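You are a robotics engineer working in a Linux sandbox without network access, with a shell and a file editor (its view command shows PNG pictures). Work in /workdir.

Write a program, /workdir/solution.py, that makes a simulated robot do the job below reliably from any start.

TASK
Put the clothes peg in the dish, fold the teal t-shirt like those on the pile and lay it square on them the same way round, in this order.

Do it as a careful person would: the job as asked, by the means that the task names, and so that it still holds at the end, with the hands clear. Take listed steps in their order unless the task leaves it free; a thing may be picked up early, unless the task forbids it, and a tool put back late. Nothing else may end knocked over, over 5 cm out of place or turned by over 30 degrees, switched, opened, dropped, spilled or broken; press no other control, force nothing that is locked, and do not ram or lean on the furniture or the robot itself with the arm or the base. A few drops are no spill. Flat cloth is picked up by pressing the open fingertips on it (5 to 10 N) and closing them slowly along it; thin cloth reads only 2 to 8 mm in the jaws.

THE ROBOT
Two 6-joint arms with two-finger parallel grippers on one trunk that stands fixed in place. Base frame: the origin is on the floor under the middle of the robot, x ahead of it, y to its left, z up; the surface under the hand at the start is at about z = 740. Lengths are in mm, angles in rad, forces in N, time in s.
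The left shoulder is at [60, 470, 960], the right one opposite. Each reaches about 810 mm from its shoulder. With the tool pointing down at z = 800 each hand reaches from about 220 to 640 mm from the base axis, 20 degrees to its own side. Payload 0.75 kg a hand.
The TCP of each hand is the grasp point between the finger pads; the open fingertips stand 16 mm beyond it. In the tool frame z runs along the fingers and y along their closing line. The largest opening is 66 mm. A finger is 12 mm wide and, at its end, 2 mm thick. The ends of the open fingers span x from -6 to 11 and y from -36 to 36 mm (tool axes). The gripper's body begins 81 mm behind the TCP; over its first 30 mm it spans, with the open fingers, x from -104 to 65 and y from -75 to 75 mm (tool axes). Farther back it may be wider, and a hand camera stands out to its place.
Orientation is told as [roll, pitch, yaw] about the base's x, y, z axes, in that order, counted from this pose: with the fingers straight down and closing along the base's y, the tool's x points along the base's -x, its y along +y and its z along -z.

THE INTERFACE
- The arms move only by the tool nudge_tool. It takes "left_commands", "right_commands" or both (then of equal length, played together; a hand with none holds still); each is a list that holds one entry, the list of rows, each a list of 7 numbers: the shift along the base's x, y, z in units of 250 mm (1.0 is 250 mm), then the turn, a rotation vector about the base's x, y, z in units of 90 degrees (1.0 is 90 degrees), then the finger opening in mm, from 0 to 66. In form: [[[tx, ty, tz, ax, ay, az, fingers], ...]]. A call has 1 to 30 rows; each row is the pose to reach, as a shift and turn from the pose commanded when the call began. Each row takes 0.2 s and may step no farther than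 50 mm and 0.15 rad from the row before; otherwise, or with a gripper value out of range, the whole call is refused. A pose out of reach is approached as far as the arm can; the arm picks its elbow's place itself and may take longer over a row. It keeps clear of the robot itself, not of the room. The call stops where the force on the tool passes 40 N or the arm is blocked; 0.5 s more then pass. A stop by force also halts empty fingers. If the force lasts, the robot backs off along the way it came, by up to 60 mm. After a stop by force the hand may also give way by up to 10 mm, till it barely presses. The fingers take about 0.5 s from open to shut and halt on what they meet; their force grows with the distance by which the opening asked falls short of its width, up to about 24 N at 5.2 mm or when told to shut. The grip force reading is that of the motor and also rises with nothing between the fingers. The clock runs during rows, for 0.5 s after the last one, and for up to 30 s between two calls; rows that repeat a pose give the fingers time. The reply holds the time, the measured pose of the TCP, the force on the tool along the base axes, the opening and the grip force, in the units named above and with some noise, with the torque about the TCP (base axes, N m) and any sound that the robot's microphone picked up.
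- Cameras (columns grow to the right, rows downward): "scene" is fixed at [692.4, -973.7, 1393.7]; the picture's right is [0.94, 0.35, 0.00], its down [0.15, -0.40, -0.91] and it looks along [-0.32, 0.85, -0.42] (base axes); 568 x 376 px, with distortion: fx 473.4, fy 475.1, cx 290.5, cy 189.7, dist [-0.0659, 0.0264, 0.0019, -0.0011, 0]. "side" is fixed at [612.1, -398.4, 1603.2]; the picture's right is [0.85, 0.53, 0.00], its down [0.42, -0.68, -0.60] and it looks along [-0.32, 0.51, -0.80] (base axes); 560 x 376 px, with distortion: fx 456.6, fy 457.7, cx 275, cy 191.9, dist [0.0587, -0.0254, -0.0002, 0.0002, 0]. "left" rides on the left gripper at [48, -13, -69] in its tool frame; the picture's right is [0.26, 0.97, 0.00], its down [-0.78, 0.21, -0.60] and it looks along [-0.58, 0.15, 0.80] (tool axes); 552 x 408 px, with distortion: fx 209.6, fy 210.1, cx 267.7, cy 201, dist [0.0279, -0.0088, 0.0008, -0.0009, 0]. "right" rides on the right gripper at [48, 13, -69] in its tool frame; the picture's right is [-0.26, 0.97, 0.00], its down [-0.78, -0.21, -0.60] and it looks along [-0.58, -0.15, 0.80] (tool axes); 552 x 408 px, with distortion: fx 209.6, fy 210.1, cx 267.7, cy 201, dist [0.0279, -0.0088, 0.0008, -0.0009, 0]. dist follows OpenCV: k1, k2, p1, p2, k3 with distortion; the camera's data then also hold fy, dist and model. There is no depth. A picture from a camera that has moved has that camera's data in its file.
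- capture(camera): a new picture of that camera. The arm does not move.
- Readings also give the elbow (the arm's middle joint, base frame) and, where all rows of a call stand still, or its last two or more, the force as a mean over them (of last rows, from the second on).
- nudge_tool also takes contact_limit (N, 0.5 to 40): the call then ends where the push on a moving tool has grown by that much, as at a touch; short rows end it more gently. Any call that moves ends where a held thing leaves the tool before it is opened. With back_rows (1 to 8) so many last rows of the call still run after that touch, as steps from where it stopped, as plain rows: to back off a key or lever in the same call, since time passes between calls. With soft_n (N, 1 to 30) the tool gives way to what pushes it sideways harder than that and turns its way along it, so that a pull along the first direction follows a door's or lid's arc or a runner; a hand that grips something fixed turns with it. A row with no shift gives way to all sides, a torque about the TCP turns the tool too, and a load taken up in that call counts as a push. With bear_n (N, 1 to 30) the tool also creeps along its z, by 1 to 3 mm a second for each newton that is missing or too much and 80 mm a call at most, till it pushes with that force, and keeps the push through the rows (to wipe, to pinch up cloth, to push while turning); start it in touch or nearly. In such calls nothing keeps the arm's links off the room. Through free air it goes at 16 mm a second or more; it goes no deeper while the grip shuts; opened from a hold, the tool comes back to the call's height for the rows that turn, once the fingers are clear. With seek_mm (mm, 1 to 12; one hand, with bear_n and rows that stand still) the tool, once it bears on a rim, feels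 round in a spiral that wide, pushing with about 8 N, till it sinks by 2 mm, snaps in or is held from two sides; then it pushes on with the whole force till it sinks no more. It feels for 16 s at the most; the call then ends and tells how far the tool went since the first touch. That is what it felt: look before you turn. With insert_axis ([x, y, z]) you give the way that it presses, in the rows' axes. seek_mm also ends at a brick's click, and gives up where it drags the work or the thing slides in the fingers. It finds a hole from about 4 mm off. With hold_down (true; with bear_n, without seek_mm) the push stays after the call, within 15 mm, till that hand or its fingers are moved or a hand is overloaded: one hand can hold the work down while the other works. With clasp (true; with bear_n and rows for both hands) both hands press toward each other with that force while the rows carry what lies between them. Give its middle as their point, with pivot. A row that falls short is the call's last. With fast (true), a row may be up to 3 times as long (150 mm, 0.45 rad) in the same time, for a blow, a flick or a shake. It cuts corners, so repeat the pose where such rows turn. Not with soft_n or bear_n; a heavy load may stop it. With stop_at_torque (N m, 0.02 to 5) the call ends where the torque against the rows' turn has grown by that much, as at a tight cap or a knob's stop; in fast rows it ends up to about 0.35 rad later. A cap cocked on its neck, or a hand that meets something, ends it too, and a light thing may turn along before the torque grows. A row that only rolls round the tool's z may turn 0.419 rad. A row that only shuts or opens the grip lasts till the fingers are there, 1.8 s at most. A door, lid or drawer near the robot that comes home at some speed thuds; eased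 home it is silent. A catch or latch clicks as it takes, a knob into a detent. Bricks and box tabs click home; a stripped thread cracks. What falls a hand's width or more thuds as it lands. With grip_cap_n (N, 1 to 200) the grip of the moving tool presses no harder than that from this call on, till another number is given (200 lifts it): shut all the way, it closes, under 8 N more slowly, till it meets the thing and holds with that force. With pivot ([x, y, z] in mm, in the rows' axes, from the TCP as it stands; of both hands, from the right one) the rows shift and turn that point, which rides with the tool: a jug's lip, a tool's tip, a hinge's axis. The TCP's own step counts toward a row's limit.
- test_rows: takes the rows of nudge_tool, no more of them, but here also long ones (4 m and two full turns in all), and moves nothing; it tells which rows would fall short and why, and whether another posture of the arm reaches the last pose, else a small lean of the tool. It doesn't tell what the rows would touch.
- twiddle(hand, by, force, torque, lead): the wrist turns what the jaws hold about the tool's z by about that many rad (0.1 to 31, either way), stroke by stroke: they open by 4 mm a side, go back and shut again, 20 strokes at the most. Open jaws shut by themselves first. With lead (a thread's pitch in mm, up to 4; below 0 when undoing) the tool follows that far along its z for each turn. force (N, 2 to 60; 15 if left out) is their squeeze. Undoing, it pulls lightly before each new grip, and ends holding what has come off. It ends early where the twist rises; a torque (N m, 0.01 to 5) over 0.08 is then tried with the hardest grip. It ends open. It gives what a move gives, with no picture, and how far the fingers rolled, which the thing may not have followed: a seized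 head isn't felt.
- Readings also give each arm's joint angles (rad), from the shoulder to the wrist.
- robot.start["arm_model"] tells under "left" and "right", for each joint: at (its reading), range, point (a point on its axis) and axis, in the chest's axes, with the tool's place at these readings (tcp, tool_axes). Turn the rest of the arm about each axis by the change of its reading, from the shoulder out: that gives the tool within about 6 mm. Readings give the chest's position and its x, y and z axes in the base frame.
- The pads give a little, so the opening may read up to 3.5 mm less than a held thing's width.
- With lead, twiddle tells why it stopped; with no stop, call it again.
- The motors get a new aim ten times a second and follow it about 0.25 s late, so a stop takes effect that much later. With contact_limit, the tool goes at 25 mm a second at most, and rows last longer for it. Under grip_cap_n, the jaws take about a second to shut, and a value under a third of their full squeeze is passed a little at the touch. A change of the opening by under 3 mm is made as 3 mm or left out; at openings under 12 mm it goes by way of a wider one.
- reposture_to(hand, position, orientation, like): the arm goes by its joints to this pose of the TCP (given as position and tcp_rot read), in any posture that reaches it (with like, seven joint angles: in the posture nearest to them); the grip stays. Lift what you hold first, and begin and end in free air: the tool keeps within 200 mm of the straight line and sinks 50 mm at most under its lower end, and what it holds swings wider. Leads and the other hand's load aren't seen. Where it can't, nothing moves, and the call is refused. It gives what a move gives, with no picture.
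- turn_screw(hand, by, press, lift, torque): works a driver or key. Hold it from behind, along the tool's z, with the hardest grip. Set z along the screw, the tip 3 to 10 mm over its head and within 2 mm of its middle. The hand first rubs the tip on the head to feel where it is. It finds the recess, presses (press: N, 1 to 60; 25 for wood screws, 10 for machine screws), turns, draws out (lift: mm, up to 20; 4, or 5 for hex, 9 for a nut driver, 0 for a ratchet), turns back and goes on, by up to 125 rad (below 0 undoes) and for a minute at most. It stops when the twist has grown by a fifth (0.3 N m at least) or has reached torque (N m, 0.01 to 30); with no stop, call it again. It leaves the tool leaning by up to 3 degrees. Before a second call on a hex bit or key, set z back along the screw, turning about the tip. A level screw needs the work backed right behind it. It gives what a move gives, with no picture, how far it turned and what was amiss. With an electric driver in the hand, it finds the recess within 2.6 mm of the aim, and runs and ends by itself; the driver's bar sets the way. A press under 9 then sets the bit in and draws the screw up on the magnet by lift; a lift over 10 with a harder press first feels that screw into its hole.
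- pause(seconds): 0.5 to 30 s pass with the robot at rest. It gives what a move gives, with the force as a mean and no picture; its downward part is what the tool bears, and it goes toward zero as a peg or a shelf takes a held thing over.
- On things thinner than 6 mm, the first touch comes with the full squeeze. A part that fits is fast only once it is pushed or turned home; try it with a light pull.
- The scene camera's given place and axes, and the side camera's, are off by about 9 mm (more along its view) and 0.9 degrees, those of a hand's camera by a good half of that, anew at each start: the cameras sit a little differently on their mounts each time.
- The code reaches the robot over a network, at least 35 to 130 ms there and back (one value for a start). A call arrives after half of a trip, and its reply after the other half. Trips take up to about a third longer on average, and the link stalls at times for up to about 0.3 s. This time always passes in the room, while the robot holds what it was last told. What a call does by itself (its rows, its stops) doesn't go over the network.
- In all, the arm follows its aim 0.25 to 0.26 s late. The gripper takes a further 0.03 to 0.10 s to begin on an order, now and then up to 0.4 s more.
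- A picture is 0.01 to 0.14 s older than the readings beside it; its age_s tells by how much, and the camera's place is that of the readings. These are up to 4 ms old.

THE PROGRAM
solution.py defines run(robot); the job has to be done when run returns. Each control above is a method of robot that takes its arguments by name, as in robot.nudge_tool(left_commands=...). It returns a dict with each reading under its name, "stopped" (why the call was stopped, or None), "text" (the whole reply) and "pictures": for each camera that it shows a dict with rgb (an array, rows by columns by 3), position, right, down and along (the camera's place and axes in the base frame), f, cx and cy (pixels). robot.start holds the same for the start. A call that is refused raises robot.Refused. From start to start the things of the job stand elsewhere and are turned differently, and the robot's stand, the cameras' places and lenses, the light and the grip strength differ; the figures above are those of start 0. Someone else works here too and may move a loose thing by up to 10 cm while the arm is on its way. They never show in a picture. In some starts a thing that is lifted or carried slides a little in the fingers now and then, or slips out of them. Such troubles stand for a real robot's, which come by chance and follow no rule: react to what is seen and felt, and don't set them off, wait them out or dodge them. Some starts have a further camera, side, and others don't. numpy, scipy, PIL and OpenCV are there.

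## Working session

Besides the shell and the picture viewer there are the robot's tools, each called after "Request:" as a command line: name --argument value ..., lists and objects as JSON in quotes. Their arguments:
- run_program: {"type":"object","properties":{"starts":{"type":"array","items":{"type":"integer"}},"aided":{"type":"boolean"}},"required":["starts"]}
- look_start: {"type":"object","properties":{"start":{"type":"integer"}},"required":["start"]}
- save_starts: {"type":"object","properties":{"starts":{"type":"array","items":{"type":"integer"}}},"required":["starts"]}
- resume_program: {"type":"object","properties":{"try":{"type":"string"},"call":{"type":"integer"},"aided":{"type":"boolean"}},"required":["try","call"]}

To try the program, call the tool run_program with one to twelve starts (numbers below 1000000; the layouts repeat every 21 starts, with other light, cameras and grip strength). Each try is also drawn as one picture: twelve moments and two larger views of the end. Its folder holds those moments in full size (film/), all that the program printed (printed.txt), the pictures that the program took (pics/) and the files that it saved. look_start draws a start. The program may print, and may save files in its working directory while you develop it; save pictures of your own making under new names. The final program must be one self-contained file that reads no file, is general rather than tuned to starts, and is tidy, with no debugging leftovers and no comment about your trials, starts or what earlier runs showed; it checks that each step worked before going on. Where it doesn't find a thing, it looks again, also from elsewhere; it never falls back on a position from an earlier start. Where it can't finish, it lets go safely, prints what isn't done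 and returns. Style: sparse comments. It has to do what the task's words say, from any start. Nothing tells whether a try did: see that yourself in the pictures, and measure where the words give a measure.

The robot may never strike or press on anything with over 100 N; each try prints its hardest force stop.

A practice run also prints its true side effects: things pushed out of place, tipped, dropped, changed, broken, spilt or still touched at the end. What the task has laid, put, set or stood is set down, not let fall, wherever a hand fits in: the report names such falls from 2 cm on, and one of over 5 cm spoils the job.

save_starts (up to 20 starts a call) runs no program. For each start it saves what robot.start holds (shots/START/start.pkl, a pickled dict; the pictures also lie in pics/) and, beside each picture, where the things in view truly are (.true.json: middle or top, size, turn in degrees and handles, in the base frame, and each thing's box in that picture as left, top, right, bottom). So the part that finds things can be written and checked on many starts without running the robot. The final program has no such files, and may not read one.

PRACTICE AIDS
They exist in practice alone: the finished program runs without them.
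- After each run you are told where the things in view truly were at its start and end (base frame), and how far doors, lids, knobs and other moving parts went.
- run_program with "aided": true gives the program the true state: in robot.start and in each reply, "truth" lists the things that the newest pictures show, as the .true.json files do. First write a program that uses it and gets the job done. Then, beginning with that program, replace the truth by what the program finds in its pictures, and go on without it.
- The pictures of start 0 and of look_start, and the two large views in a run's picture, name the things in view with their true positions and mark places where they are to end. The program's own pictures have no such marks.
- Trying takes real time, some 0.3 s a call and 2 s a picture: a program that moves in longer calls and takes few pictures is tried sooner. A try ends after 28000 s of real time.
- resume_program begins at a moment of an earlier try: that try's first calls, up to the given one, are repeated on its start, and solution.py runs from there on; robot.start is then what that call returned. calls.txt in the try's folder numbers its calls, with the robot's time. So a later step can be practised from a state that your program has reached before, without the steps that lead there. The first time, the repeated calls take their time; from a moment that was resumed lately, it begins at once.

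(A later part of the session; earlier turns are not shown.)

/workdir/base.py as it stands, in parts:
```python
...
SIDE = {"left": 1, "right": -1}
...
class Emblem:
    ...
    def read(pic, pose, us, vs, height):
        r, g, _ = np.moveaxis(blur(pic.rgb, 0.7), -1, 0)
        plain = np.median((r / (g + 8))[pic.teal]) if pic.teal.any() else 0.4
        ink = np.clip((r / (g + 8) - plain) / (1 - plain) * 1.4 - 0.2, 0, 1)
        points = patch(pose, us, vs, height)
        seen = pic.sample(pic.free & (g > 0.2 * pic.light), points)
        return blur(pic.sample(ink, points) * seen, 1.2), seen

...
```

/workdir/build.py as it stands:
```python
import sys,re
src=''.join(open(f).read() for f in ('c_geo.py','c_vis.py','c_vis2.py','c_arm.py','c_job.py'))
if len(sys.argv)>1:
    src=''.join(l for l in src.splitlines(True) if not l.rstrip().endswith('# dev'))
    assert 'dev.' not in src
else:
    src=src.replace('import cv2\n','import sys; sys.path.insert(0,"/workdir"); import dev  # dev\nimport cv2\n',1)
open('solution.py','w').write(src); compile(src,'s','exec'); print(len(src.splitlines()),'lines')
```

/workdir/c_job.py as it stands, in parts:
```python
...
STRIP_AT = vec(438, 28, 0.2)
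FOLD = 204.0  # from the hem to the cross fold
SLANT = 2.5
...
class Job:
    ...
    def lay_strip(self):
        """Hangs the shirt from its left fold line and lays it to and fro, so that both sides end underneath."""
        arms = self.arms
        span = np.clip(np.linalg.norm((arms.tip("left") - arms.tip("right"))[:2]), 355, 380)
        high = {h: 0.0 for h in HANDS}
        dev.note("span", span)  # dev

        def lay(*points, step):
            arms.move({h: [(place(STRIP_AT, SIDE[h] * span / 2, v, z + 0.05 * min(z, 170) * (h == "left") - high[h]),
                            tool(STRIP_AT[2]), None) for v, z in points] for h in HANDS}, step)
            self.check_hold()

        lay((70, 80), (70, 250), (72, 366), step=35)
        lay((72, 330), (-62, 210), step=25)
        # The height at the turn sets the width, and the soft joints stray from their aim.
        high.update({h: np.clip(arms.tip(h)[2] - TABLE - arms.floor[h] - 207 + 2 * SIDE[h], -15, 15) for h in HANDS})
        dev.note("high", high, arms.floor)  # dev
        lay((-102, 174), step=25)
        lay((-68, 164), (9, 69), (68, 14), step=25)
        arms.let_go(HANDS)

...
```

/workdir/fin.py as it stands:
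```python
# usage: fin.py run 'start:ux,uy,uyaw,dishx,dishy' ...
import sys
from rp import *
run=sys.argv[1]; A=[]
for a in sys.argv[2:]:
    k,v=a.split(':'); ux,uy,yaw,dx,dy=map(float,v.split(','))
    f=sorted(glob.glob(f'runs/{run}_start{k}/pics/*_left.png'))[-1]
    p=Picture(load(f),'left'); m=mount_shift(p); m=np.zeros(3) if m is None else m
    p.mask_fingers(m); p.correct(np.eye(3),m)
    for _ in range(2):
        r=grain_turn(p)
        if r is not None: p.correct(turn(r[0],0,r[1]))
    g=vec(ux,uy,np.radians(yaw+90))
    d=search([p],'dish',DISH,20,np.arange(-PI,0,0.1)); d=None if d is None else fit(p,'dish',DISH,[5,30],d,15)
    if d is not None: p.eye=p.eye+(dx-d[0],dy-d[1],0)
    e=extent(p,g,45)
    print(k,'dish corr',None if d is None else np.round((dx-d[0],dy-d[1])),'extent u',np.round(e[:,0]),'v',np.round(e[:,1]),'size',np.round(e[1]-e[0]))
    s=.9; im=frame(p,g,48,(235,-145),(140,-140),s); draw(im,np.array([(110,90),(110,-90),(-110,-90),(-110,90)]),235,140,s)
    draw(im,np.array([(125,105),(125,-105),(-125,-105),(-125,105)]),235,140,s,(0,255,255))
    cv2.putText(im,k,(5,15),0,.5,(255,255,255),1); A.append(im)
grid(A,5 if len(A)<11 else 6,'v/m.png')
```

Request:
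run_program --starts '[1003,2117,3331,4459,5501,6673,7789,8837,9941,10513,11717,12829]'

```text
start 1003: the program ran to its end; ended at 221 s after 123 calls; force stops 0; side effects: none; picture: runs/046_start1003/film.png
truly, at the start (base frame, mm): clothes peg middle [314.0, -108.0, 748.0], turned 164.0 degrees; class dish top [545.0, 460.0, 745.0], turned -90.0 degrees; teal t-shirt middle [468.0, 90.0, 742.0], its own corners (two of the hem, then the upper outer ends) [[237.0, 256.0, 742.0], [237.0, -77.0, 742.0], [583.0, -163.0, 743.0], [583.0, 342.0, 743.0]], the middle of its top edge [671.0, 90.0, 742.0], 100% lying open; folded teal t-shirt middle [351.0, 454.0, 771.0], turned -91.0 degrees; folded teal t-shirt middle [349.0, 456.0, 750.0], turned -93.0 degrees; dish middle [545.0, 460.0, 755.0], turned -90.0 degrees; napkin middle [440.0, -330.0, 755.0], its own corners [[436.0, -238.0, 741.0], [396.0, -324.0, 741.0], [434.0, -487.0, 741.0], [569.0, -301.0, 741.0]], 31% lying open
truly, at the end (base frame, mm): clothes peg middle [552.0, 468.0, 753.0], turned 90.0 degrees; class dish top [549.0, 460.0, 745.0], turned -90.0 degrees; teal t-shirt middle [324.0, 469.0, 796.0], its own corners (two of the hem, then the upper outer ends) [[381.0, 490.0, 790.0], [378.0, 473.0, 785.0], [382.0, 473.0, 785.0], [381.0, 419.0, 802.0]], the middle of its top edge [449.0, 474.0, 783.0], 29% lying open; flavour card middle [255.0, -410.0, 773.0], turned -90.0 degrees; napkin middle [440.0, -330.0, 755.0], its own corners [[436.0, -238.0, 741.0], [396.0, -324.0, 741.0], [434.0, -487.0, 741.0], [569.0, -301.0, 741.0]], 31% lying open; iced petit four middle [277.0, -530.0, 764.0], turned -96.0 degrees; folded teal t-shirt middle [341.0, 462.0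, 771.0], turned -86.0 degrees; folded teal t-shirt middle [343.0, 459.0, 750.0], turned -87.0 degrees; iced petit four middle [277.0, -607.0, 763.0], turned -92.0 degrees; dish middle [549.0, 460.0, 755.0], turned -90.0 degrees; sample plate middle [277.0, -645.0, 743.0], turned -90.0 degrees; door lever middle [39.0, 672.0, 1021.0], turned to -0.0 degrees (shut 0.0, open 40.0); iced petit four middle [277.0, -684.0, 763.0], turned -86.0 degrees
truly, parts that move: door lever turns from 0 (shut) to 40 (open) degrees: -0 at the start, -0 to -0 on the way, -0 at the end

start 2117: the program ran to its end; ended at 250 s after 139 calls; force stops 0; side effects: none; picture: runs/046_start2117/film.png
truly, at the start (base frame, mm): clothes peg middle [385.0, -154.0, 748.0], turned -93.0 degrees; class dish top [545.0, 460.0, 745.0], turned -90.0 degrees; teal t-shirt middle [468.0, 90.0, 742.0], its own corners (two of the hem, then the upper outer ends) [[237.0, 256.0, 742.0], [237.0, -77.0, 742.0], [583.0, -163.0, 743.0], [583.0, 342.0, 743.0]], the middle of its top edge [671.0, 90.0, 742.0], 100% lying open; folded teal t-shirt middle [351.0, 416.0, 771.0], turned -89.0 degrees; folded teal t-shirt middle [349.0, 420.0, 750.0], turned -92.0 degrees; dish middle [545.0, 460.0, 755.0], turned -90.0 degrees; napkin middle [440.0, -330.0, 755.0], its own corners [[436.0, -238.0, 741.0], [396.0, -324.0, 741.0], [434.0, -487.0, 741.0], [569.0, -301.0, 741.0]], 31% lying open
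truly, at the end (base frame, mm): clothes peg middle [538.0, 455.0, 753.0], turned -88.0 degrees; class dish top [543.0, 460.0, 745.0], turned -89.0 degrees; teal t-shirt middle [321.0, 408.0, 795.0], its own corners (two of the hem, then the upper outer ends) [[392.0, 453.0, 786.0], [389.0, 368.0, 787.0], [359.0, 416.0, 786.0], [391.0, 387.0, 789.0]], the middle of its top edge [447.0, 425.0, 783.0], 31% lying open; flavour card middle [255.0, -410.0, 773.0], turned -90.0 degrees; napkin middle [440.0, -330.0, 755.0], its own corners [[436.0, -238.0, 741.0], [396.0, -324.0, 741.0], [434.0, -487.0, 741.0], [569.0, -301.0, 741.0]], 31% lying open; iced petit four middle [277.0, -530.0, 764.0], turned -96.0 degrees; folded teal t-shirt middle [331.0, 416.0, 771.0], turned -79.0 degrees; folded teal t-shirt middle [337.0, 413.0, 750.0], turned -82.0 degrees; iced petit four middle [277.0, -607.0, 763.0], turned -92.0 degrees; dish middle [543.0, 460.0, 755.0], turned -89.0 degrees; sample plate middle [277.0, -645.0, 743.0], turned -90.0 degrees; door lever middle [39.0, 672.0, 1021.0], turned to -0.0 degrees (shut 0.0, open 40.0); iced petit four middle [277.0, -684.0, 763.0], turned -86.0 degrees
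truly, parts that move: door lever turns from 0 (shut) to 40 (open) degrees: -0 at the start, -0 to -0 on the way, -0 at the end

start 3331: the program ran to its end; ended at 243 s after 133 calls; force stops 0; side effects: none; picture: runs/046_start3331/film.png
truly, at the start (base frame, mm): clothes peg middle [287.0, -173.0, 748.0], turned -17.0 degrees; class dish top [495.0, 460.0, 745.0], turned -90.0 degrees; teal t-shirt middle [418.0, 90.0, 742.0], its own corners (two of the hem, then the upper outer ends) [[187.0, 257.0, 742.0], [187.0, -76.0, 742.0], [533.0, -162.0, 743.0], [533.0, 342.0, 743.0]], the middle of its top edge [621.0, 90.0, 742.0], 100% lying open; folded teal t-shirt middle [310.0, 419.0, 771.0], turned -93.0 degrees; folded teal t-shirt middle [308.0, 419.0, 750.0], turned -96.0 degrees; dish middle [495.0, 460.0, 755.0], turned -90.0 degrees; napkin middle [390.0, -330.0, 755.0], its own corners [[386.0, -238.0, 741.0], [346.0, -324.0, 741.0], [385.0, -487.0, 741.0], [519.0, -301.0, 741.0]], 31% lying open
truly, at the end (base frame, mm): clothes peg middle [503.0, 464.0, 753.0], turned -89.0 degrees; class dish top [500.0, 460.0, 745.0], turned -90.0 degrees; teal t-shirt middle [286.0, 414.0, 795.0], its own corners (two of the hem, then the upper outer ends) [[348.0, 455.0, 790.0], [346.0, 362.0, 787.0], [338.0, 429.0, 783.0], [353.0, 383.0, 790.0]], the middle of its top edge [412.0, 443.0, 781.0], 30% lying open; napkin middle [390.0, -330.0, 755.0], its own corners [[386.0, -238.0, 741.0], [346.0, -324.0, 741.0], [385.0, -487.0, 741.0], [519.0, -301.0, 741.0]], 31% lying open; flavour card middle [205.0, -410.0, 773.0], turned -90.0 degrees; iced petit four middle [227.0, -530.0, 764.0], turned -96.0 degrees; folded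 teal t-shirt middle [297.0, 424.0, 771.0], turned -78.0 degrees; folded teal t-shirt middle [301.0, 422.0, 750.0], turned -82.0 degrees; iced petit four middle [227.0, -607.0, 763.0], turned -92.0 degrees; dish middle [500.0, 460.0, 755.0], turned -90.0 degrees; sample plate middle [227.0, -645.0, 743.0], turned -90.0 degrees; iced petit four middle [227.0, -684.0, 763.0], turned -86.0 degrees; door lever middle [-11.0, 672.0, 1021.0], turned to -0.0 degrees (shut 0.0, open 40.0)
truly, parts that move: door lever turns from 0 (shut) to 40 (open) degrees: -0 at the start, -0 to -0 on the way, -0 at the end

start 4459: the program ran to its end; ended at 220 s after 112 calls; force stops 0; side effects: none; picture: runs/046_start4459/film.png
truly, at the start (base frame, mm): clothes peg middle [334.0, -157.0, 748.0], turned 113.0 degrees; class dish top [545.0, 460.0, 745.0], turned -90.0 degrees; teal t-shirt middle [468.0, 90.0, 742.0], its own corners (two of the hem, then the upper outer ends) [[237.0, 256.0, 742.0], [237.0, -77.0, 742.0], [583.0, -163.0, 743.0], [583.0, 342.0, 743.0]], the middle of its top edge [671.0, 90.0, 742.0], 100% lying open; folded teal t-shirt middle [365.0, 445.0, 771.0], turned -86.0 degrees; folded teal t-shirt middle [366.0, 450.0, 750.0], turned -89.0 degrees; dish middle [545.0, 460.0, 755.0], turned -90.0 degrees; napkin middle [440.0, -330.0, 755.0], its own corners [[436.0, -238.0, 741.0], [396.0, -324.0, 741.0], [434.0, -487.0, 741.0], [569.0, -301.0, 741.0]], 31% lying open
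truly, at the end (base frame, mm): clothes peg middle [548.0, 462.0, 753.0], turned 89.0 degrees; class dish top [547.0, 460.0, 745.0], turned -91.0 degrees; teal t-shirt middle [334.0, 455.0, 797.0], its own corners (two of the hem, then the upper outer ends) [[414.0, 493.0, 786.0], [414.0, 422.0, 787.0], [388.0, 457.0, 795.0], [390.0, 400.0, 804.0]], the middle of its top edge [457.0, 458.0, 783.0], 27% lying open; flavour card middle [255.0, -410.0, 773.0], turned -90.0 degrees; napkin middle [440.0, -330.0, 755.0], its own corners [[436.0, -238.0, 741.0], [396.0, -324.0, 741.0], [434.0, -487.0, 741.0], [569.0, -301.0, 741.0]], 31% lying open; iced petit four middle [277.0, -530.0, 764.0], turned -96.0 degrees; folded teal t-shirt middle [354.0, 449.0, 771.0], turned -88.0 degrees; folded teal t-shirt middle [357.0, 445.0, 750.0], turned -88.0 degrees; iced petit four middle [277.0, -607.0, 763.0], turned -92.0 degrees; dish middle [547.0, 460.0, 755.0], turned -91.0 degrees; sample plate middle [277.0, -645.0, 743.0], turned -90.0 degrees; door lever middle [39.0, 672.0, 1021.0], turned to -0.0 degrees (shut 0.0, open 40.0); iced petit four middle [277.0, -684.0, 763.0], turned -86.0 degrees
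truly, parts that move: door lever turns from 0 (shut) to 40 (open) degrees: -0 at the start, -0 to -0 on the way, -0 at the end

start 5501: the program ran to its end; ended at 276 s after 156 calls; force stops 0; side effects: none; picture: runs/046_start5501/film.png
truly, at the start (base frame, mm): clothes peg middle [230.0, -182.0, 748.0], turned 89.0 degrees; class dish top [545.0, 460.0, 745.0], turned -90.0 degrees; teal t-shirt middle [468.0, 90.0, 742.0], its own corners (two of the hem, then the upper outer ends) [[237.0, 256.0, 742.0], [237.0, -77.0, 742.0], [583.0, -163.0, 743.0], [583.0, 342.0, 743.0]], the middle of its top edge [671.0, 90.0, 742.0], 100% lying open; folded teal t-shirt middle [359.0, 443.0, 771.0], turned -92.0 degrees; folded teal t-shirt middle [357.0, 444.0, 750.0], turned -95.0 degrees; dish middle [545.0, 460.0, 755.0], turned -90.0 degrees; napkin middle [440.0, -330.0, 755.0], its own corners [[436.0, -238.0, 741.0], [396.0, -324.0, 741.0], [434.0, -487.0, 741.0], [569.0, -301.0, 741.0]], 31% lying open; flavour card middle [255.0, -410.0, 773.0], turned -90.0 degrees
truly, at the end (base frame, mm): clothes peg middle [546.0, 466.0, 753.0], turned 90.0 degrees; class dish top [545.0, 460.0, 745.0], turned -90.0 degrees; teal t-shirt middle [350.0, 457.0, 795.0], its own corners (two of the hem, then the upper outer ends) [[439.0, 487.0, 788.0], [423.0, 431.0, 787.0], [411.0, 471.0, 790.0], [407.0, 411.0, 802.0]], the middle of its top edge [466.0, 457.0, 783.0], 28% lying open; flavour card middle [255.0, -410.0, 773.0], turned -90.0 degrees; napkin middle [440.0, -330.0, 755.0], its own corners [[436.0, -238.0, 741.0], [396.0, -324.0, 741.0], [434.0, -487.0, 741.0], [569.0, -301.0, 741.0]], 31% lying open; iced petit four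 middle [277.0, -530.0, 764.0], turned -96.0 degrees; folded teal t-shirt middle [363.0, 448.0, 771.0], turned -91.0 degrees; folded teal t-shirt middle [364.0, 442.0, 750.0], turned -91.0 degrees; iced petit four middle [277.0, -607.0, 763.0], turned -92.0 degrees; dish middle [545.0, 460.0, 755.0], turned -90.0 degrees; sample plate middle [277.0, -645.0, 743.0], turned -90.0 degrees; door lever middle [39.0, 672.0, 1021.0], turned to -0.0 degrees (shut 0.0, open 40.0); iced petit four middle [277.0, -684.0, 763.0], turned -86.0 degrees
truly, parts that move: door lever turns from 0 (shut) to 40 (open) degrees: -0 at the start, -0 to -0 on the way, -0 at the end

start 6673: the program ran to its end; ended at 206 s after 111 calls; force stops 0; side effects: none; picture: runs/046_start6673/film.png
truly, at the start (base frame, mm): clothes peg middle [314.0, -108.0, 748.0], turned 164.0 degrees; class dish top [545.0, 460.0, 745.0], turned -90.0 degrees; teal t-shirt middle [468.0, 90.0, 742.0], its own corners (two of the hem, then the upper outer ends) [[237.0, 257.0, 742.0], [237.0, -76.0, 742.0], [583.0, -162.0, 743.0], [583.0, 342.0, 743.0]], the middle of its top edge [671.0, 90.0, 742.0], 100% lying open; folded teal t-shirt middle [351.0, 454.0, 771.0], turned -91.0 degrees; folded teal t-shirt middle [349.0, 456.0, 750.0], turned -93.0 degrees; dish middle [545.0, 460.0, 755.0], turned -90.0 degrees; napkin middle [440.0, -330.0, 755.0], its own corners [[436.0, -238.0, 741.0], [396.0, -324.0, 741.0], [435.0, -487.0, 741.0], [569.0, -301.0, 741.0]], 31% lying open
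truly, at the end (base frame, mm): clothes peg middle [538.0, 464.0, 753.0], turned 90.0 degrees; class dish top [543.0, 460.0, 745.0], turned -89.0 degrees; teal t-shirt middle [332.0, 468.0, 796.0], its own corners (two of the hem, then the upper outer ends) [[402.0, 497.0, 787.0], [406.0, 450.0, 786.0], [395.0, 451.0, 792.0], [393.0, 426.0, 800.0]], the middle of its top edge [455.0, 458.0, 783.0], 29% lying open; flavour card middle [255.0, -410.0, 773.0], turned -90.0 degrees; napkin middle [440.0, -330.0, 755.0], its own corners [[436.0, -238.0, 741.0], [396.0, -324.0, 741.0], [435.0, -487.0, 741.0], [569.0, -301.0, 741.0]], 31% lying open; iced petit four middle [277.0, -530.0, 764.0], turned -96.0 degrees; folded teal t-shirt middle [346.0, 459.0, 771.0], turned -89.0 degrees; folded teal t-shirt middle [350.0, 455.0, 750.0], turned -90.0 degrees; iced petit four middle [277.0, -607.0, 763.0], turned -92.0 degrees; dish middle [543.0, 460.0, 755.0], turned -89.0 degrees; door lever middle [39.0, 672.0, 1021.0], turned to -0.0 degrees (shut 0.0, open 40.0); sample plate middle [277.0, -645.0, 743.0], turned -90.0 degrees; iced petit four middle [277.0, -684.0, 763.0], turned -86.0 degrees
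truly, parts that move: door lever turns from 0 (shut) to 40 (open) degrees: -0 at the start, -0 to -0 on the way, -0 at the end

start 7789: the program ran to its end; ended at 251 s after 135 calls; force stops 0; side effects: none; picture: runs/046_start7789/film.png
truly, at the start (base frame, mm): clothes peg middle [297.0, -236.0, 748.0], turned -107.0 degrees; class dish top [545.0, 460.0, 745.0], turned -90.0 degrees; teal t-shirt middle [468.0, 90.0, 742.0], its own corners (two of the hem, then the upper outer ends) [[237.0, 256.0, 742.0], [237.0, -77.0, 742.0], [583.0, -163.0, 743.0], [583.0, 342.0, 743.0]], the middle of its top edge [671.0, 90.0, 742.0], 100% lying open; folded teal t-shirt middle [361.0, 459.0, 771.0], turned -90.0 degrees; folded teal t-shirt middle [360.0, 461.0, 750.0], turned -92.0 degrees; dish middle [545.0, 460.0, 755.0], turned -90.0 degrees; napkin middle [440.0, -330.0, 755.0], its own corners [[436.0, -238.0, 741.0], [396.0, -324.0, 741.0], [434.0, -487.0, 741.0], [569.0, -301.0, 741.0]], 31% lying open; flavour card middle [255.0, -410.0, 773.0], turned -90.0 degrees
truly, at the end (base frame, mm): clothes peg middle [551.0, 457.0, 753.0], turned -91.0 degrees; class dish top [550.0, 459.0, 745.0], turned -90.0 degrees; teal t-shirt middle [371.0, 476.0, 797.0], its own corners (two of the hem, then the upper outer ends) [[430.0, 495.0, 793.0], [453.0, 440.0, 785.0], [423.0, 475.0, 793.0], [434.0, 426.0, 803.0]], the middle of its top edge [489.0, 458.0, 782.0], 28% lying open; flavour card middle [255.0, -410.0, 773.0], turned -90.0 degrees; napkin middle [440.0, -330.0, 755.0], its own corners [[436.0, -238.0, 741.0], [396.0, -324.0, 741.0], [434.0, -487.0, 741.0], [569.0, -301.0, 741.0]], 31% lying open; iced petit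 four middle [277.0, -530.0, 764.0], turned -96.0 degrees; folded teal t-shirt middle [377.0, 466.0, 771.0], turned -96.0 degrees; folded teal t-shirt middle [374.0, 457.0, 750.0], turned -95.0 degrees; iced petit four middle [277.0, -607.0, 763.0], turned -92.0 degrees; dish middle [550.0, 459.0, 755.0], turned -90.0 degrees; door lever middle [39.0, 672.0, 1021.0], turned to -0.0 degrees (shut 0.0, open 40.0); sample plate middle [277.0, -645.0, 743.0], turned -90.0 degrees; iced petit four middle [277.0, -684.0, 763.0], turned -86.0 degrees
truly, parts that move: door lever turns from 0 (shut) to 40 (open) degrees: -0 at the start, -0 to -0 on the way, -0 at the end

start 8837: the program ran to its end; ended at 264 s after 141 calls; force stops 0; side effects: none; picture: runs/046_start8837/film.png
truly, at the start (base frame, mm): clothes peg middle [385.0, -154.0, 748.0], turned -93.0 degrees; class dish top [545.0, 460.0, 745.0], turned -90.0 degrees; teal t-shirt middle [468.0, 90.0, 742.0], its own corners (two of the hem, then the upper outer ends) [[237.0, 256.0, 742.0], [237.0, -77.0, 742.0], [583.0, -163.0, 743.0], [583.0, 342.0, 743.0]], the middle of its top edge [671.0, 90.0, 742.0], 100% lying open; folded teal t-shirt middle [351.0, 416.0, 771.0], turned -89.0 degrees; folded teal t-shirt middle [349.0, 420.0, 750.0], turned -92.0 degrees; napkin middle [440.0, -330.0, 755.0], its own corners [[436.0, -238.0, 741.0], [396.0, -324.0, 741.0], [434.0, -487.0, 741.0], [569.0, -301.0, 741.0]], 31% lying open; dish middle [545.0, 460.0, 755.0], turned -90.0 degrees
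truly, at the end (base frame, mm): clothes peg middle [546.0, 457.0, 753.0], turned -90.0 degrees; class dish top [547.0, 460.0, 745.0], turned -90.0 degrees; teal t-shirt middle [324.0, 410.0, 793.0], its own corners (two of the hem, then the upper outer ends) [[400.0, 463.0, 786.0], [394.0, 369.0, 788.0], [385.0, 430.0, 787.0], [392.0, 374.0, 794.0]], the middle of its top edge [450.0, 427.0, 783.0], 31% lying open; flavour card middle [255.0, -410.0, 773.0], turned -90.0 degrees; napkin middle [440.0, -330.0, 755.0], its own corners [[436.0, -238.0, 741.0], [396.0, -324.0, 741.0], [434.0, -487.0, 741.0], [569.0, -301.0, 741.0]], 31% lying open; iced petit four middle [277.0, -530.0, 764.0], turned -96.0 degrees; folded teal t-shirt middle [335.0, 416.0, 771.0], turned -81.0 degrees; folded teal t-shirt middle [339.0, 413.0, 750.0], turned -82.0 degrees; iced petit four middle [277.0, -607.0, 763.0], turned -92.0 degrees; dish middle [547.0, 460.0, 755.0], turned -90.0 degrees; sample plate middle [277.0, -645.0, 743.0], turned -90.0 degrees; door lever middle [39.0, 672.0, 1021.0], turned to -0.0 degrees (shut 0.0, open 40.0); iced petit four middle [277.0, -684.0, 763.0], turned -86.0 degrees
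truly, parts that move: door lever turns from 0 (shut) to 40 (open) degrees: -0 at the start, -0 to -0 on the way, -0 at the end

start 9941: the program ran to its end; ended at 249 s after 136 calls; force stops 0; side effects: none; picture: runs/046_start9941/film.png
truly, at the start (base frame, mm): clothes peg middle [282.0, -152.0, 748.0], turned 2.0 degrees; class dish top [545.0, 460.0, 745.0], turned -90.0 degrees; teal t-shirt middle [468.0, 90.0, 742.0], its own corners (two of the hem, then the upper outer ends) [[237.0, 256.0, 742.0], [237.0, -77.0, 742.0], [583.0, -163.0, 743.0], [583.0, 342.0, 743.0]], the middle of its top edge [671.0, 90.0, 742.0], 100% lying open; folded teal t-shirt middle [357.0, 453.0, 771.0], turned -93.0 degrees; folded teal t-shirt middle [355.0, 453.0, 750.0], turned -96.0 degrees; dish middle [545.0, 460.0, 755.0], turned -90.0 degrees; napkin middle [440.0, -330.0, 755.0], its own corners [[436.0, -238.0, 741.0], [396.0, -324.0, 741.0], [434.0, -487.0, 741.0], [569.0, -301.0, 741.0]], 31% lying open; flavour card middle [255.0, -410.0, 773.0], turned -90.0 degrees
truly, at the end (base frame, mm): clothes peg middle [536.0, 452.0, 753.0], turned -88.0 degrees; class dish top [541.0, 460.0, 745.0], turned -88.0 degrees; teal t-shirt middle [337.0, 459.0, 798.0], its own corners (two of the hem, then the upper outer ends) [[415.0, 505.0, 786.0], [392.0, 469.0, 788.0], [377.0, 444.0, 796.0], [381.0, 405.0, 800.0]], the middle of its top edge [449.0, 471.0, 792.0], 28% lying open; flavour card middle [255.0, -410.0, 773.0], turned -90.0 degrees; napkin middle [440.0, -330.0, 755.0], its own corners [[436.0, -238.0, 741.0], [396.0, -324.0, 741.0], [434.0, -487.0, 741.0], [569.0, -301.0, 741.0]], 31% lying open; iced petit four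 middle [277.0, -530.0, 764.0], turned -96.0 degrees; folded teal t-shirt middle [355.0, 444.0, 771.0], turned -86.0 degrees; iced petit four middle [277.0, -607.0, 763.0], turned -92.0 degrees; folded teal t-shirt middle [357.0, 441.0, 750.0], turned -87.0 degrees; dish middle [541.0, 460.0, 755.0], turned -88.0 degrees; sample plate middle [277.0, -645.0, 743.0], turned -90.0 degrees; door lever middle [39.0, 672.0, 1021.0], turned to -0.0 degrees (shut 0.0, open 40.0); iced petit four middle [277.0, -684.0, 763.0], turned -86.0 degrees
truly, parts that move: door lever turns from 0 (shut) to 40 (open) degrees: -0 at the start, -0 to -0 on the way, -0 at the end

start 10513: the program ran to its end; ended at 261 s after 138 calls; force stops 0; side effects: class tee is still touched; picture: runs/046_start10513/film.png
truly, at the start (base frame, mm): clothes peg middle [286.0, -173.0, 748.0], turned -17.0 degrees; class dish top [495.0, 460.0, 745.0], turned -90.0 degrees; teal t-shirt middle [418.0, 90.0, 742.0], its own corners (two of the hem, then the upper outer ends) [[187.0, 256.0, 742.0], [187.0, -77.0, 742.0], [533.0, -163.0, 743.0], [533.0, 342.0, 743.0]], the middle of its top edge [621.0, 90.0, 742.0], 100% lying open; folded teal t-shirt middle [310.0, 418.0, 771.0], turned -93.0 degrees; folded teal t-shirt middle [309.0, 419.0, 750.0], turned -96.0 degrees; dish middle [495.0, 460.0, 755.0], turned -90.0 degrees; napkin middle [390.0, -330.0, 755.0], its own corners [[386.0, -238.0, 741.0], [346.0, -324.0, 741.0], [384.0, -487.0, 741.0], [519.0, -301.0, 741.0]], 31% lying open
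truly, at the end (base frame, mm): clothes peg middle [502.0, 466.0, 753.0], turned -90.0 degrees; class dish top [498.0, 460.0, 745.0], turned -91.0 degrees; teal t-shirt middle [287.0, 422.0, 795.0], its own corners (two of the hem, then the upper outer ends) [[348.0, 477.0, 792.0], [362.0, 370.0, 787.0], [355.0, 448.0, 782.0], [352.0, 384.0, 799.0]], the middle of its top edge [415.0, 449.0, 782.0], 31% lying open; napkin middle [390.0, -330.0, 755.0], its own corners [[386.0, -238.0, 741.0], [346.0, -324.0, 741.0], [384.0, -487.0, 741.0], [519.0, -301.0, 741.0]], 31% lying open; flavour card middle [205.0, -410.0, 773.0], turned -90.0 degrees; iced petit four middle [227.0, -530.0, 764.0], turned -96.0 degrees; folded teal t-shirt middle [302.0, 423.0, 771.0], turned -82.0 degrees; folded teal t-shirt middle [306.0, 423.0, 750.0], turned -84.0 degrees; iced petit four middle [227.0, -607.0, 763.0], turned -92.0 degrees; dish middle [498.0, 460.0, 755.0], turned -91.0 degrees; sample plate middle [227.0, -645.0, 743.0], turned -90.0 degrees; iced petit four middle [227.0, -684.0, 763.0], turned -86.0 degrees; door lever middle [-11.0, 672.0, 1021.0], turned to -0.0 degrees (shut 0.0, open 40.0)
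truly, parts that move: door lever turns from 0 (shut) to 40 (open) degrees: -0 at the start, -0 to -0 on the way, -0 at the end

start 11717: the program ran to its end; ended at 267 s after 150 calls; force stops 0; side effects: none; picture: runs/046_start11717/film.png
truly, at the start (base frame, mm): clothes peg middle [230.0, -182.0, 748.0], turned 89.0 degrees; class dish top [545.0, 460.0, 745.0], turned -90.0 degrees; teal t-shirt middle [468.0, 90.0, 742.0], its own corners (two of the hem, then the upper outer ends) [[237.0, 256.0, 742.0], [237.0, -77.0, 742.0], [583.0, -163.0, 743.0], [583.0, 342.0, 743.0]], the middle of its top edge [671.0, 90.0, 742.0], 100% lying open; folded teal t-shirt middle [359.0, 443.0, 771.0], turned -92.0 degrees; folded teal t-shirt middle [357.0, 444.0, 750.0], turned -95.0 degrees; dish middle [545.0, 460.0, 755.0], turned -90.0 degrees; napkin middle [440.0, -330.0, 755.0], its own corners [[436.0, -238.0, 741.0], [396.0, -324.0, 741.0], [434.0, -487.0, 741.0], [569.0, -301.0, 741.0]], 31% lying open; flavour card middle [255.0, -410.0, 773.0], turned -90.0 degrees
truly, at the end (base frame, mm): clothes peg middle [539.0, 461.0, 753.0], turned 91.0 degrees; class dish top [542.0, 460.0, 745.0], turned -89.0 degrees; teal t-shirt middle [350.0, 459.0, 794.0], its own corners (two of the hem, then the upper outer ends) [[428.0, 509.0, 786.0], [424.0, 435.0, 787.0], [421.0, 479.0, 786.0], [418.0, 411.0, 798.0]], the middle of its top edge [472.0, 448.0, 783.0], 31% lying open; flavour card middle [255.0, -410.0, 773.0], turned -90.0 degrees; napkin middle [440.0, -330.0, 755.0], its own corners [[436.0, -238.0, 741.0], [396.0, -324.0, 741.0], [434.0, -487.0, 741.0], [569.0, -301.0, 741.0]], 31% lying open; iced petit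 four middle [277.0, -530.0, 764.0], turned -96.0 degrees; folded teal t-shirt middle [371.0, 450.0, 771.0], turned -93.0 degrees; folded teal t-shirt middle [374.0, 440.0, 750.0], turned -93.0 degrees; iced petit four middle [277.0, -607.0, 763.0], turned -92.0 degrees; dish middle [542.0, 460.0, 755.0], turned -89.0 degrees; sample plate middle [277.0, -645.0, 743.0], turned -90.0 degrees; door lever middle [39.0, 672.0, 1021.0], turned to -0.0 degrees (shut 0.0, open 40.0); iced petit four middle [277.0, -684.0, 763.0], turned -86.0 degrees
truly, parts that move: door lever turns from 0 (shut) to 40 (open) degrees: -0 at the start, -0 to -0 on the way, -0 at the end

start 12829: the program ran to its end; ended at 243 s after 142 calls; force stops 0; side effects: none; picture: runs/046_start12829/film.png
truly, at the start (base frame, mm): clothes peg middle [297.0, -236.0, 748.0], turned -107.0 degrees; class dish top [545.0, 460.0, 745.0], turned -90.0 degrees; teal t-shirt middle [468.0, 90.0, 742.0], its own corners (two of the hem, then the upper outer ends) [[237.0, 257.0, 742.0], [237.0, -76.0, 742.0], [583.0, -162.0, 743.0], [583.0, 342.0, 743.0]], the middle of its top edge [671.0, 90.0, 742.0], 100% lying open; folded teal t-shirt middle [361.0, 459.0, 771.0], turned -90.0 degrees; folded teal t-shirt middle [360.0, 462.0, 750.0], turned -92.0 degrees; dish middle [545.0, 460.0, 755.0], turned -90.0 degrees
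truly, at the end (base frame, mm): clothes peg middle [539.0, 457.0, 753.0], turned -88.0 degrees; class dish top [543.0, 460.0, 745.0], turned -89.0 degrees; teal t-shirt middle [332.0, 463.0, 797.0], its own corners (two of the hem, then the upper outer ends) [[413.0, 484.0, 786.0], [388.0, 411.0, 791.0], [373.0, 456.0, 786.0], [402.0, 431.0, 790.0]], the middle of its top edge [455.0, 478.0, 783.0], 29% lying open; flavour card middle [255.0, -410.0, 773.0], turned -90.0 degrees; napkin middle [440.0, -330.0, 755.0], its own corners [[436.0, -238.0, 741.0], [396.0, -324.0, 741.0], [435.0, -487.0, 741.0], [569.0, -301.0, 741.0]], 31% lying open; iced petit four middle [277.0, -530.0, 764.0], turned -96.0 degrees; folded teal t-shirt middle [352.0, 461.0, 771.0], turned -88.0 degrees; folded teal t-shirt middle [357.0, 457.0, 750.0], turned -88.0 degrees; iced petit four middle [277.0, -607.0, 763.0], turned -92.0 degrees; dish middle [543.0, 460.0, 755.0], turned -89.0 degrees; sample plate middle [277.0, -645.0, 743.0], turned -90.0 degrees; door lever middle [39.0, 672.0, 1021.0], turned to -0.0 degrees (shut 0.0, open 40.0); iced petit four middle [277.0, -684.0, 763.0], turned -86.0 degrees
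truly, parts that move: door lever turns from 0 (shut) to 40 (open) degrees: -0 at the start, -0 to -0 on the way, -0 at the end
```

```bash
cd /workdir; cat runs/046_*/printed.txt; python3 fin2.py $(ls runs | grep -E '^046') | cut -c1-175; python3 fin.py 046 1003:341,462,-86,549,460 2117:331,416,-79,543,460 3331:297,424,-78,500,460 4459:354,449,-88,547,460 5501:363,448,-91,545,460 6673:346,459,-89,543,460 7789:377,466,-96,550,459 8837:335,416,-81,547,460 9941:355,444,-86,541,460 10513:302,423,-82,498,460 11717:371,450,-93,542,460 12829:352,461,-88,543,460 | cut -d' ' -f1,6-
```

```text
003 strip L  91  89  88  89 nan R  71  78  82  84  88 |first L  94  92  92  90 R  80  82  90  98 |n 3 last L  94  92  94  92 R  86  86  90 102 u -122.0 116.0
513 strip L  85  84  85  85 nan R  93  95  95  94  95 |first L  90  88  92  92 R  94  96 106 106 |n 3 last L  94  88  90  86 R  92  94 104 106 u -136.0 114.0
717 strip L  87  87  83  83  85 R  83  91  94  96 101 |first L  92  92 102  96 R  86  90  94 102 |n 4 last L  92  94  98  98 R  88  92  92 104 u -126.0 110.0
829 strip L  92  93  89  89 nan R  97  93  83  88  90 |first L  94  90  90  92 R  80  88  92  96 |n 3 last L  88  90  92  98 R  82  86  90  92 u -128.0 112.0
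117 strip L nan  89  89  87 nan R  94  92  93  94  98 |first L  96  96 100 100 R  92  98  98  98 |n 3 last L  96  96  98 100 R  96  98  96 100 u -142.0 112.0
331 strip L  83  84  86  87 nan R  92  93  91  88  88 |first L  86  88  92  94 R  92  96 102 100 |n 2 last L  90  88  90  90 R  90  92  98 102 u -140.0 114.0
459 strip L  88  88  88  90 nan R  84  83  83  81  79 |first L  92  92  90  90 R  72  76  82  86 |n 2 last L  90  90  92  94 R  80  84  88  92 u -124.0 116.0
501 strip L  92  89  88  87 nan R  84  92  95  97 102 |first L  88  88  90  90 R  84  92 100 106 |n 5 last L  92  92  94  96 R  92  92  92  98 u -122.0 104.0
673 strip L  94  93  93  92 nan R  75  81  85  87  91 |first L  94  96 100 102 R  80  80  80  82 |n 2 last L  92  96 100 102 R  82  84  84  84 u -122.0 116.0
789 strip L  97  93  91  88 nan R  73  79  84  86  89 |first L  92  90  94  96 R  76  80  84  90 |n 2 last L  90  90  92  92 R  84  86  88  92 u -120.0 110.0
837 strip L nan  95  90  84 nan R  83  85  88  90  95 |first L  96  92  94  96 R  92  96 100 100 |n 3 last L  96  92  94  94 R  96 100 100 102 u -146.0 112.0
941 strip L nan  92  90  87 nan R  82  91 100 105 112 |first L  88  88  88  84 R  90  92 100 104 |n 2 last L  90  88  88  82 R 100 102 106 108 u -124.0 104.0
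[[90. 90. 88. 87. 85.]
 [84. 88. 89. 91. 94.]]
[[4. 3. 3. 2. 0.]
 [8. 6. 6. 6. 8.]]
[[[92. 91. 94. 94.]
  [85. 89. 94. 97.]]

 [[92. 91. 94. 94.]
  [89. 91. 94. 98.]]]
[[[3. 3. 4. 5.]
  [7. 7. 8. 7.]]

 [[2. 3. 3. 6.]
  [6. 6. 7. 7.]]]
1003 9.] extent u [-112.  134.] v [-90. 118.] size [246. 208.]
2117 extent u [-142.  134.] v [-100.  112.] size [276. 212.]
3331 -8.] extent u [-140.  132.] v [-110.   94.] size [272. 204.]
4459 14.] extent u [-136.  114.] v [-84. 104.] size [250. 188.]
5501 extent u [-128.  112.] v [-94. 106.] size [240. 200.]
6673 10.] extent u [-130.  124.] v [-84. 106.] size [254. 190.]
7789 extent u [-120.  122.] v [-86. 104.] size [242. 190.]
8837 extent u [-142.  132.] v [-104.  102.] size [274. 206.]
9941 2.] extent u [-126.  114.] v [-86. 116.] size [240. 202.]
10513 extent u [-134.  126.] v [-92. 106.] size [260. 198.]
11717 6. -11.] extent u [-128.  112.] v [-102.  102.] size [240. 204.]
12829 1.] extent u [-136.  114.] v [-88. 110.] size [250. 198.]
```

View /workdir/v/m.png

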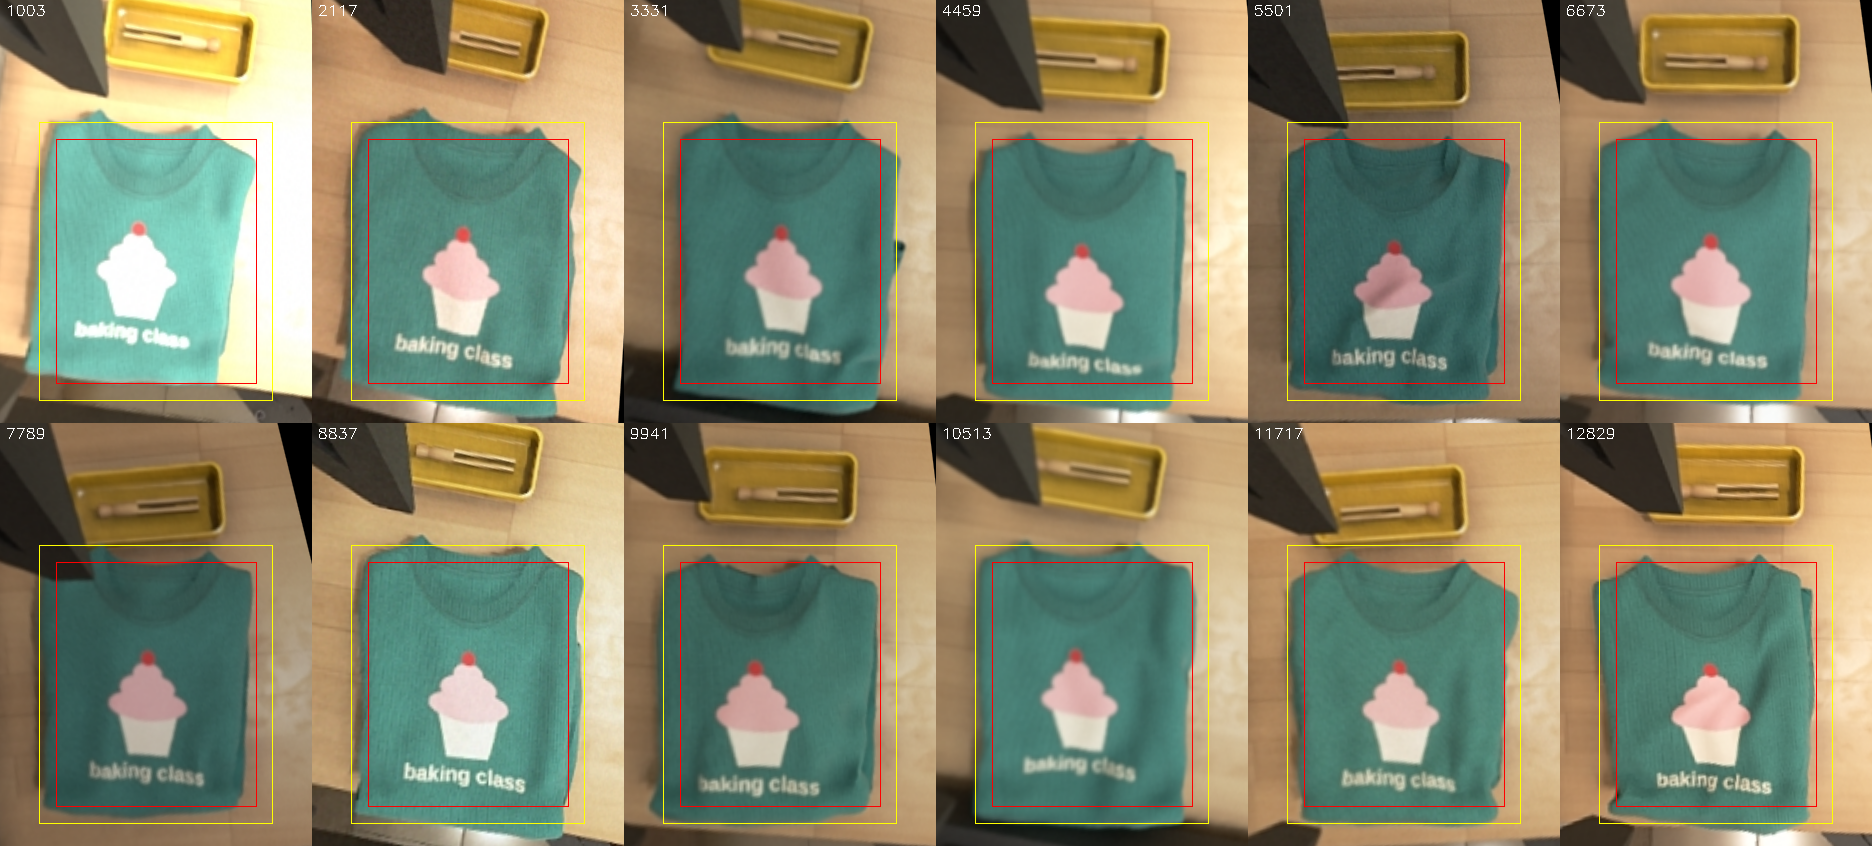

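View /workdir/runs/046_start10513/film.png

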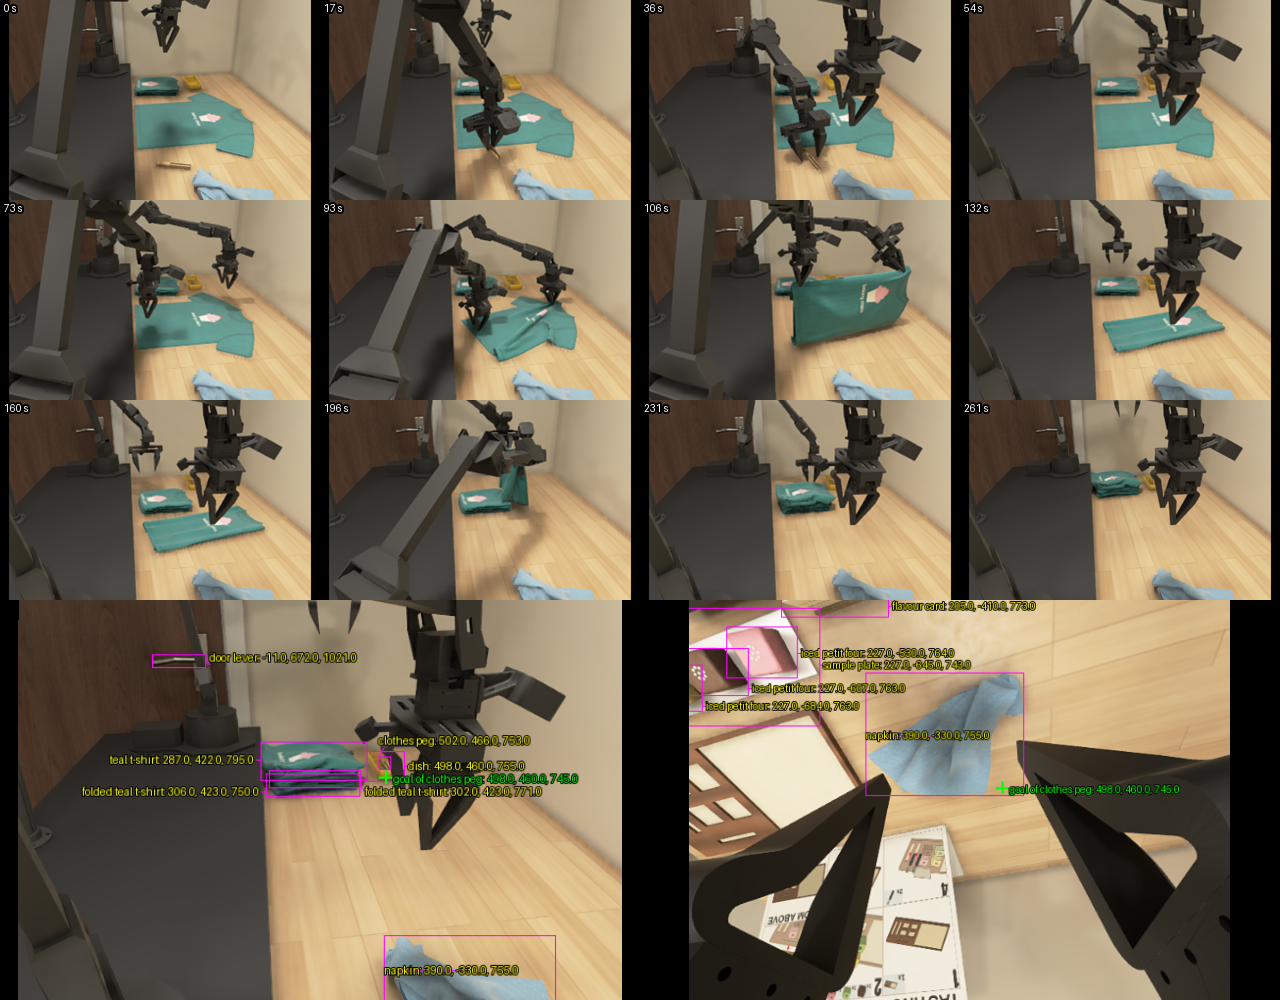

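```bash
cd /workdir && python3 - <<'E'
s=open('c_job.py').read()
a="- 207 + 2 * SIDE[h]"; assert a in s
s=s.replace(a,"- 206 + 3 * SIDE[h]")
a="FOLD = 204.0"; assert a in s
s=s.replace(a,"FOLD = 209.0")
open('c_job.py','w').write(s)
E
python3 build.py && cp solution.py base.py; for r in 042_start185 042_start230 042_start187; do echo $r; grep -E "^    (edge|pile|C pushed|C end|C laid|bare)" runs/$r/notes.txt | sed -E 's/^    C (\w+) .*\] (\[\[[^]]*\],\[[^]]*\]\])$/    C \1 \2/' | cut -c1-130; done
```

```text
1329 lines
042_start185
    edges [[nan,87,84,80,nan],[83,89,92,92,96]]
    pile [353,426,-0.00] [347,414,-0.00] [352,415,0.02]
    edge [352,415,0.02] [349,421,0.04] 88
    C pushed [[346,240,0.00],[345,243,-2.0]]
    pile [346,241,0.02] [347,246,-0.00] [347,245,0.01]
    bare [[347,245,0.01],[[-110,-90],[106,90]]]
    pile [347,245,0.01] [329,228,-0.10] [336,229,-0.09]
    C laid [[346,240,0.00],[345,243,-2.0]]
    pile [347,245,0.01] [323,234,-0.00] [346,235,-0.02]
    pile [347,245,0.01] [359,240,-0.00] [350,242,0.05]
    edge [350,242,0.05] None 76
    C pushed [[336,414,4.0],[342,407,1.00]]
    pile [345,416,0.00] [347,414,-0.00] [324,407,0.02]
    C end [[336,414,4.0],[342,407,1.00]]
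042_start230
    edges [[nan,89,87,86,nan],[83,87,94,95,99]]
    pile [347,450,-0.00] [347,444,-0.00] [352,447,-0.03]
    edge [352,447,-0.03] [360,446,-0.03] 90
    C pushed [[347,241,-3.0],[347,242,-6.0]]
    pile [351,240,-0.05] [341,246,-0.00] [343,245,-0.05]
    bare [[343,245,-0.05],[[-110,-90],[104,90]]]
    pile [343,245,-0.05] [323,246,-0.10] [327,245,-0.14]
    C laid [[347,241,-3.0],[347,242,-6.0]]
    edge [327,245,-0.14] None 82
    C pushed [[378,442,-5.0],[375,434,-5.0]]
    pile [361,439,-0.12] [353,456,-0.10] [358,450,-0.14]
    C end [[378,442,-5.0],[375,434,-5.0]]
042_start187
    edges [[86,83,80,82,nan],[89,88,89,86,88]]
    pile [371,462,-0.00] [359,462,-0.00] [360,460,0.01]
    edge [360,460,0.01] [362,462,0.01] 89
    C pushed [[351,229,-1.00],[352,233,-4.0]]
    pile [357,232,-0.01] [347,228,-0.00] [352,229,-0.02]
    bare [[352,229,-0.02],[[-112,-90],[106,90]]]
    pile [352,229,-0.02] [359,234,-0.00] [351,232,-0.06]
    C laid [[351,229,-1.00],[352,233,-4.0]]
    pile [352,229,-0.02] [353,216,-0.20] [351,217,-0.19]
    pile [352,229,-0.02] [353,228,-0.00] [348,225,0.03]
    edge [348,225,0.03] None 79
    C pushed [[370,461,-2.0],[369,453,-3.0]]
    pile [350,456,-0.08] [347,462,-0.00] [353,460,0.01]
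    C end [[370,461,-2.0],[369,453,-3.0]]
```

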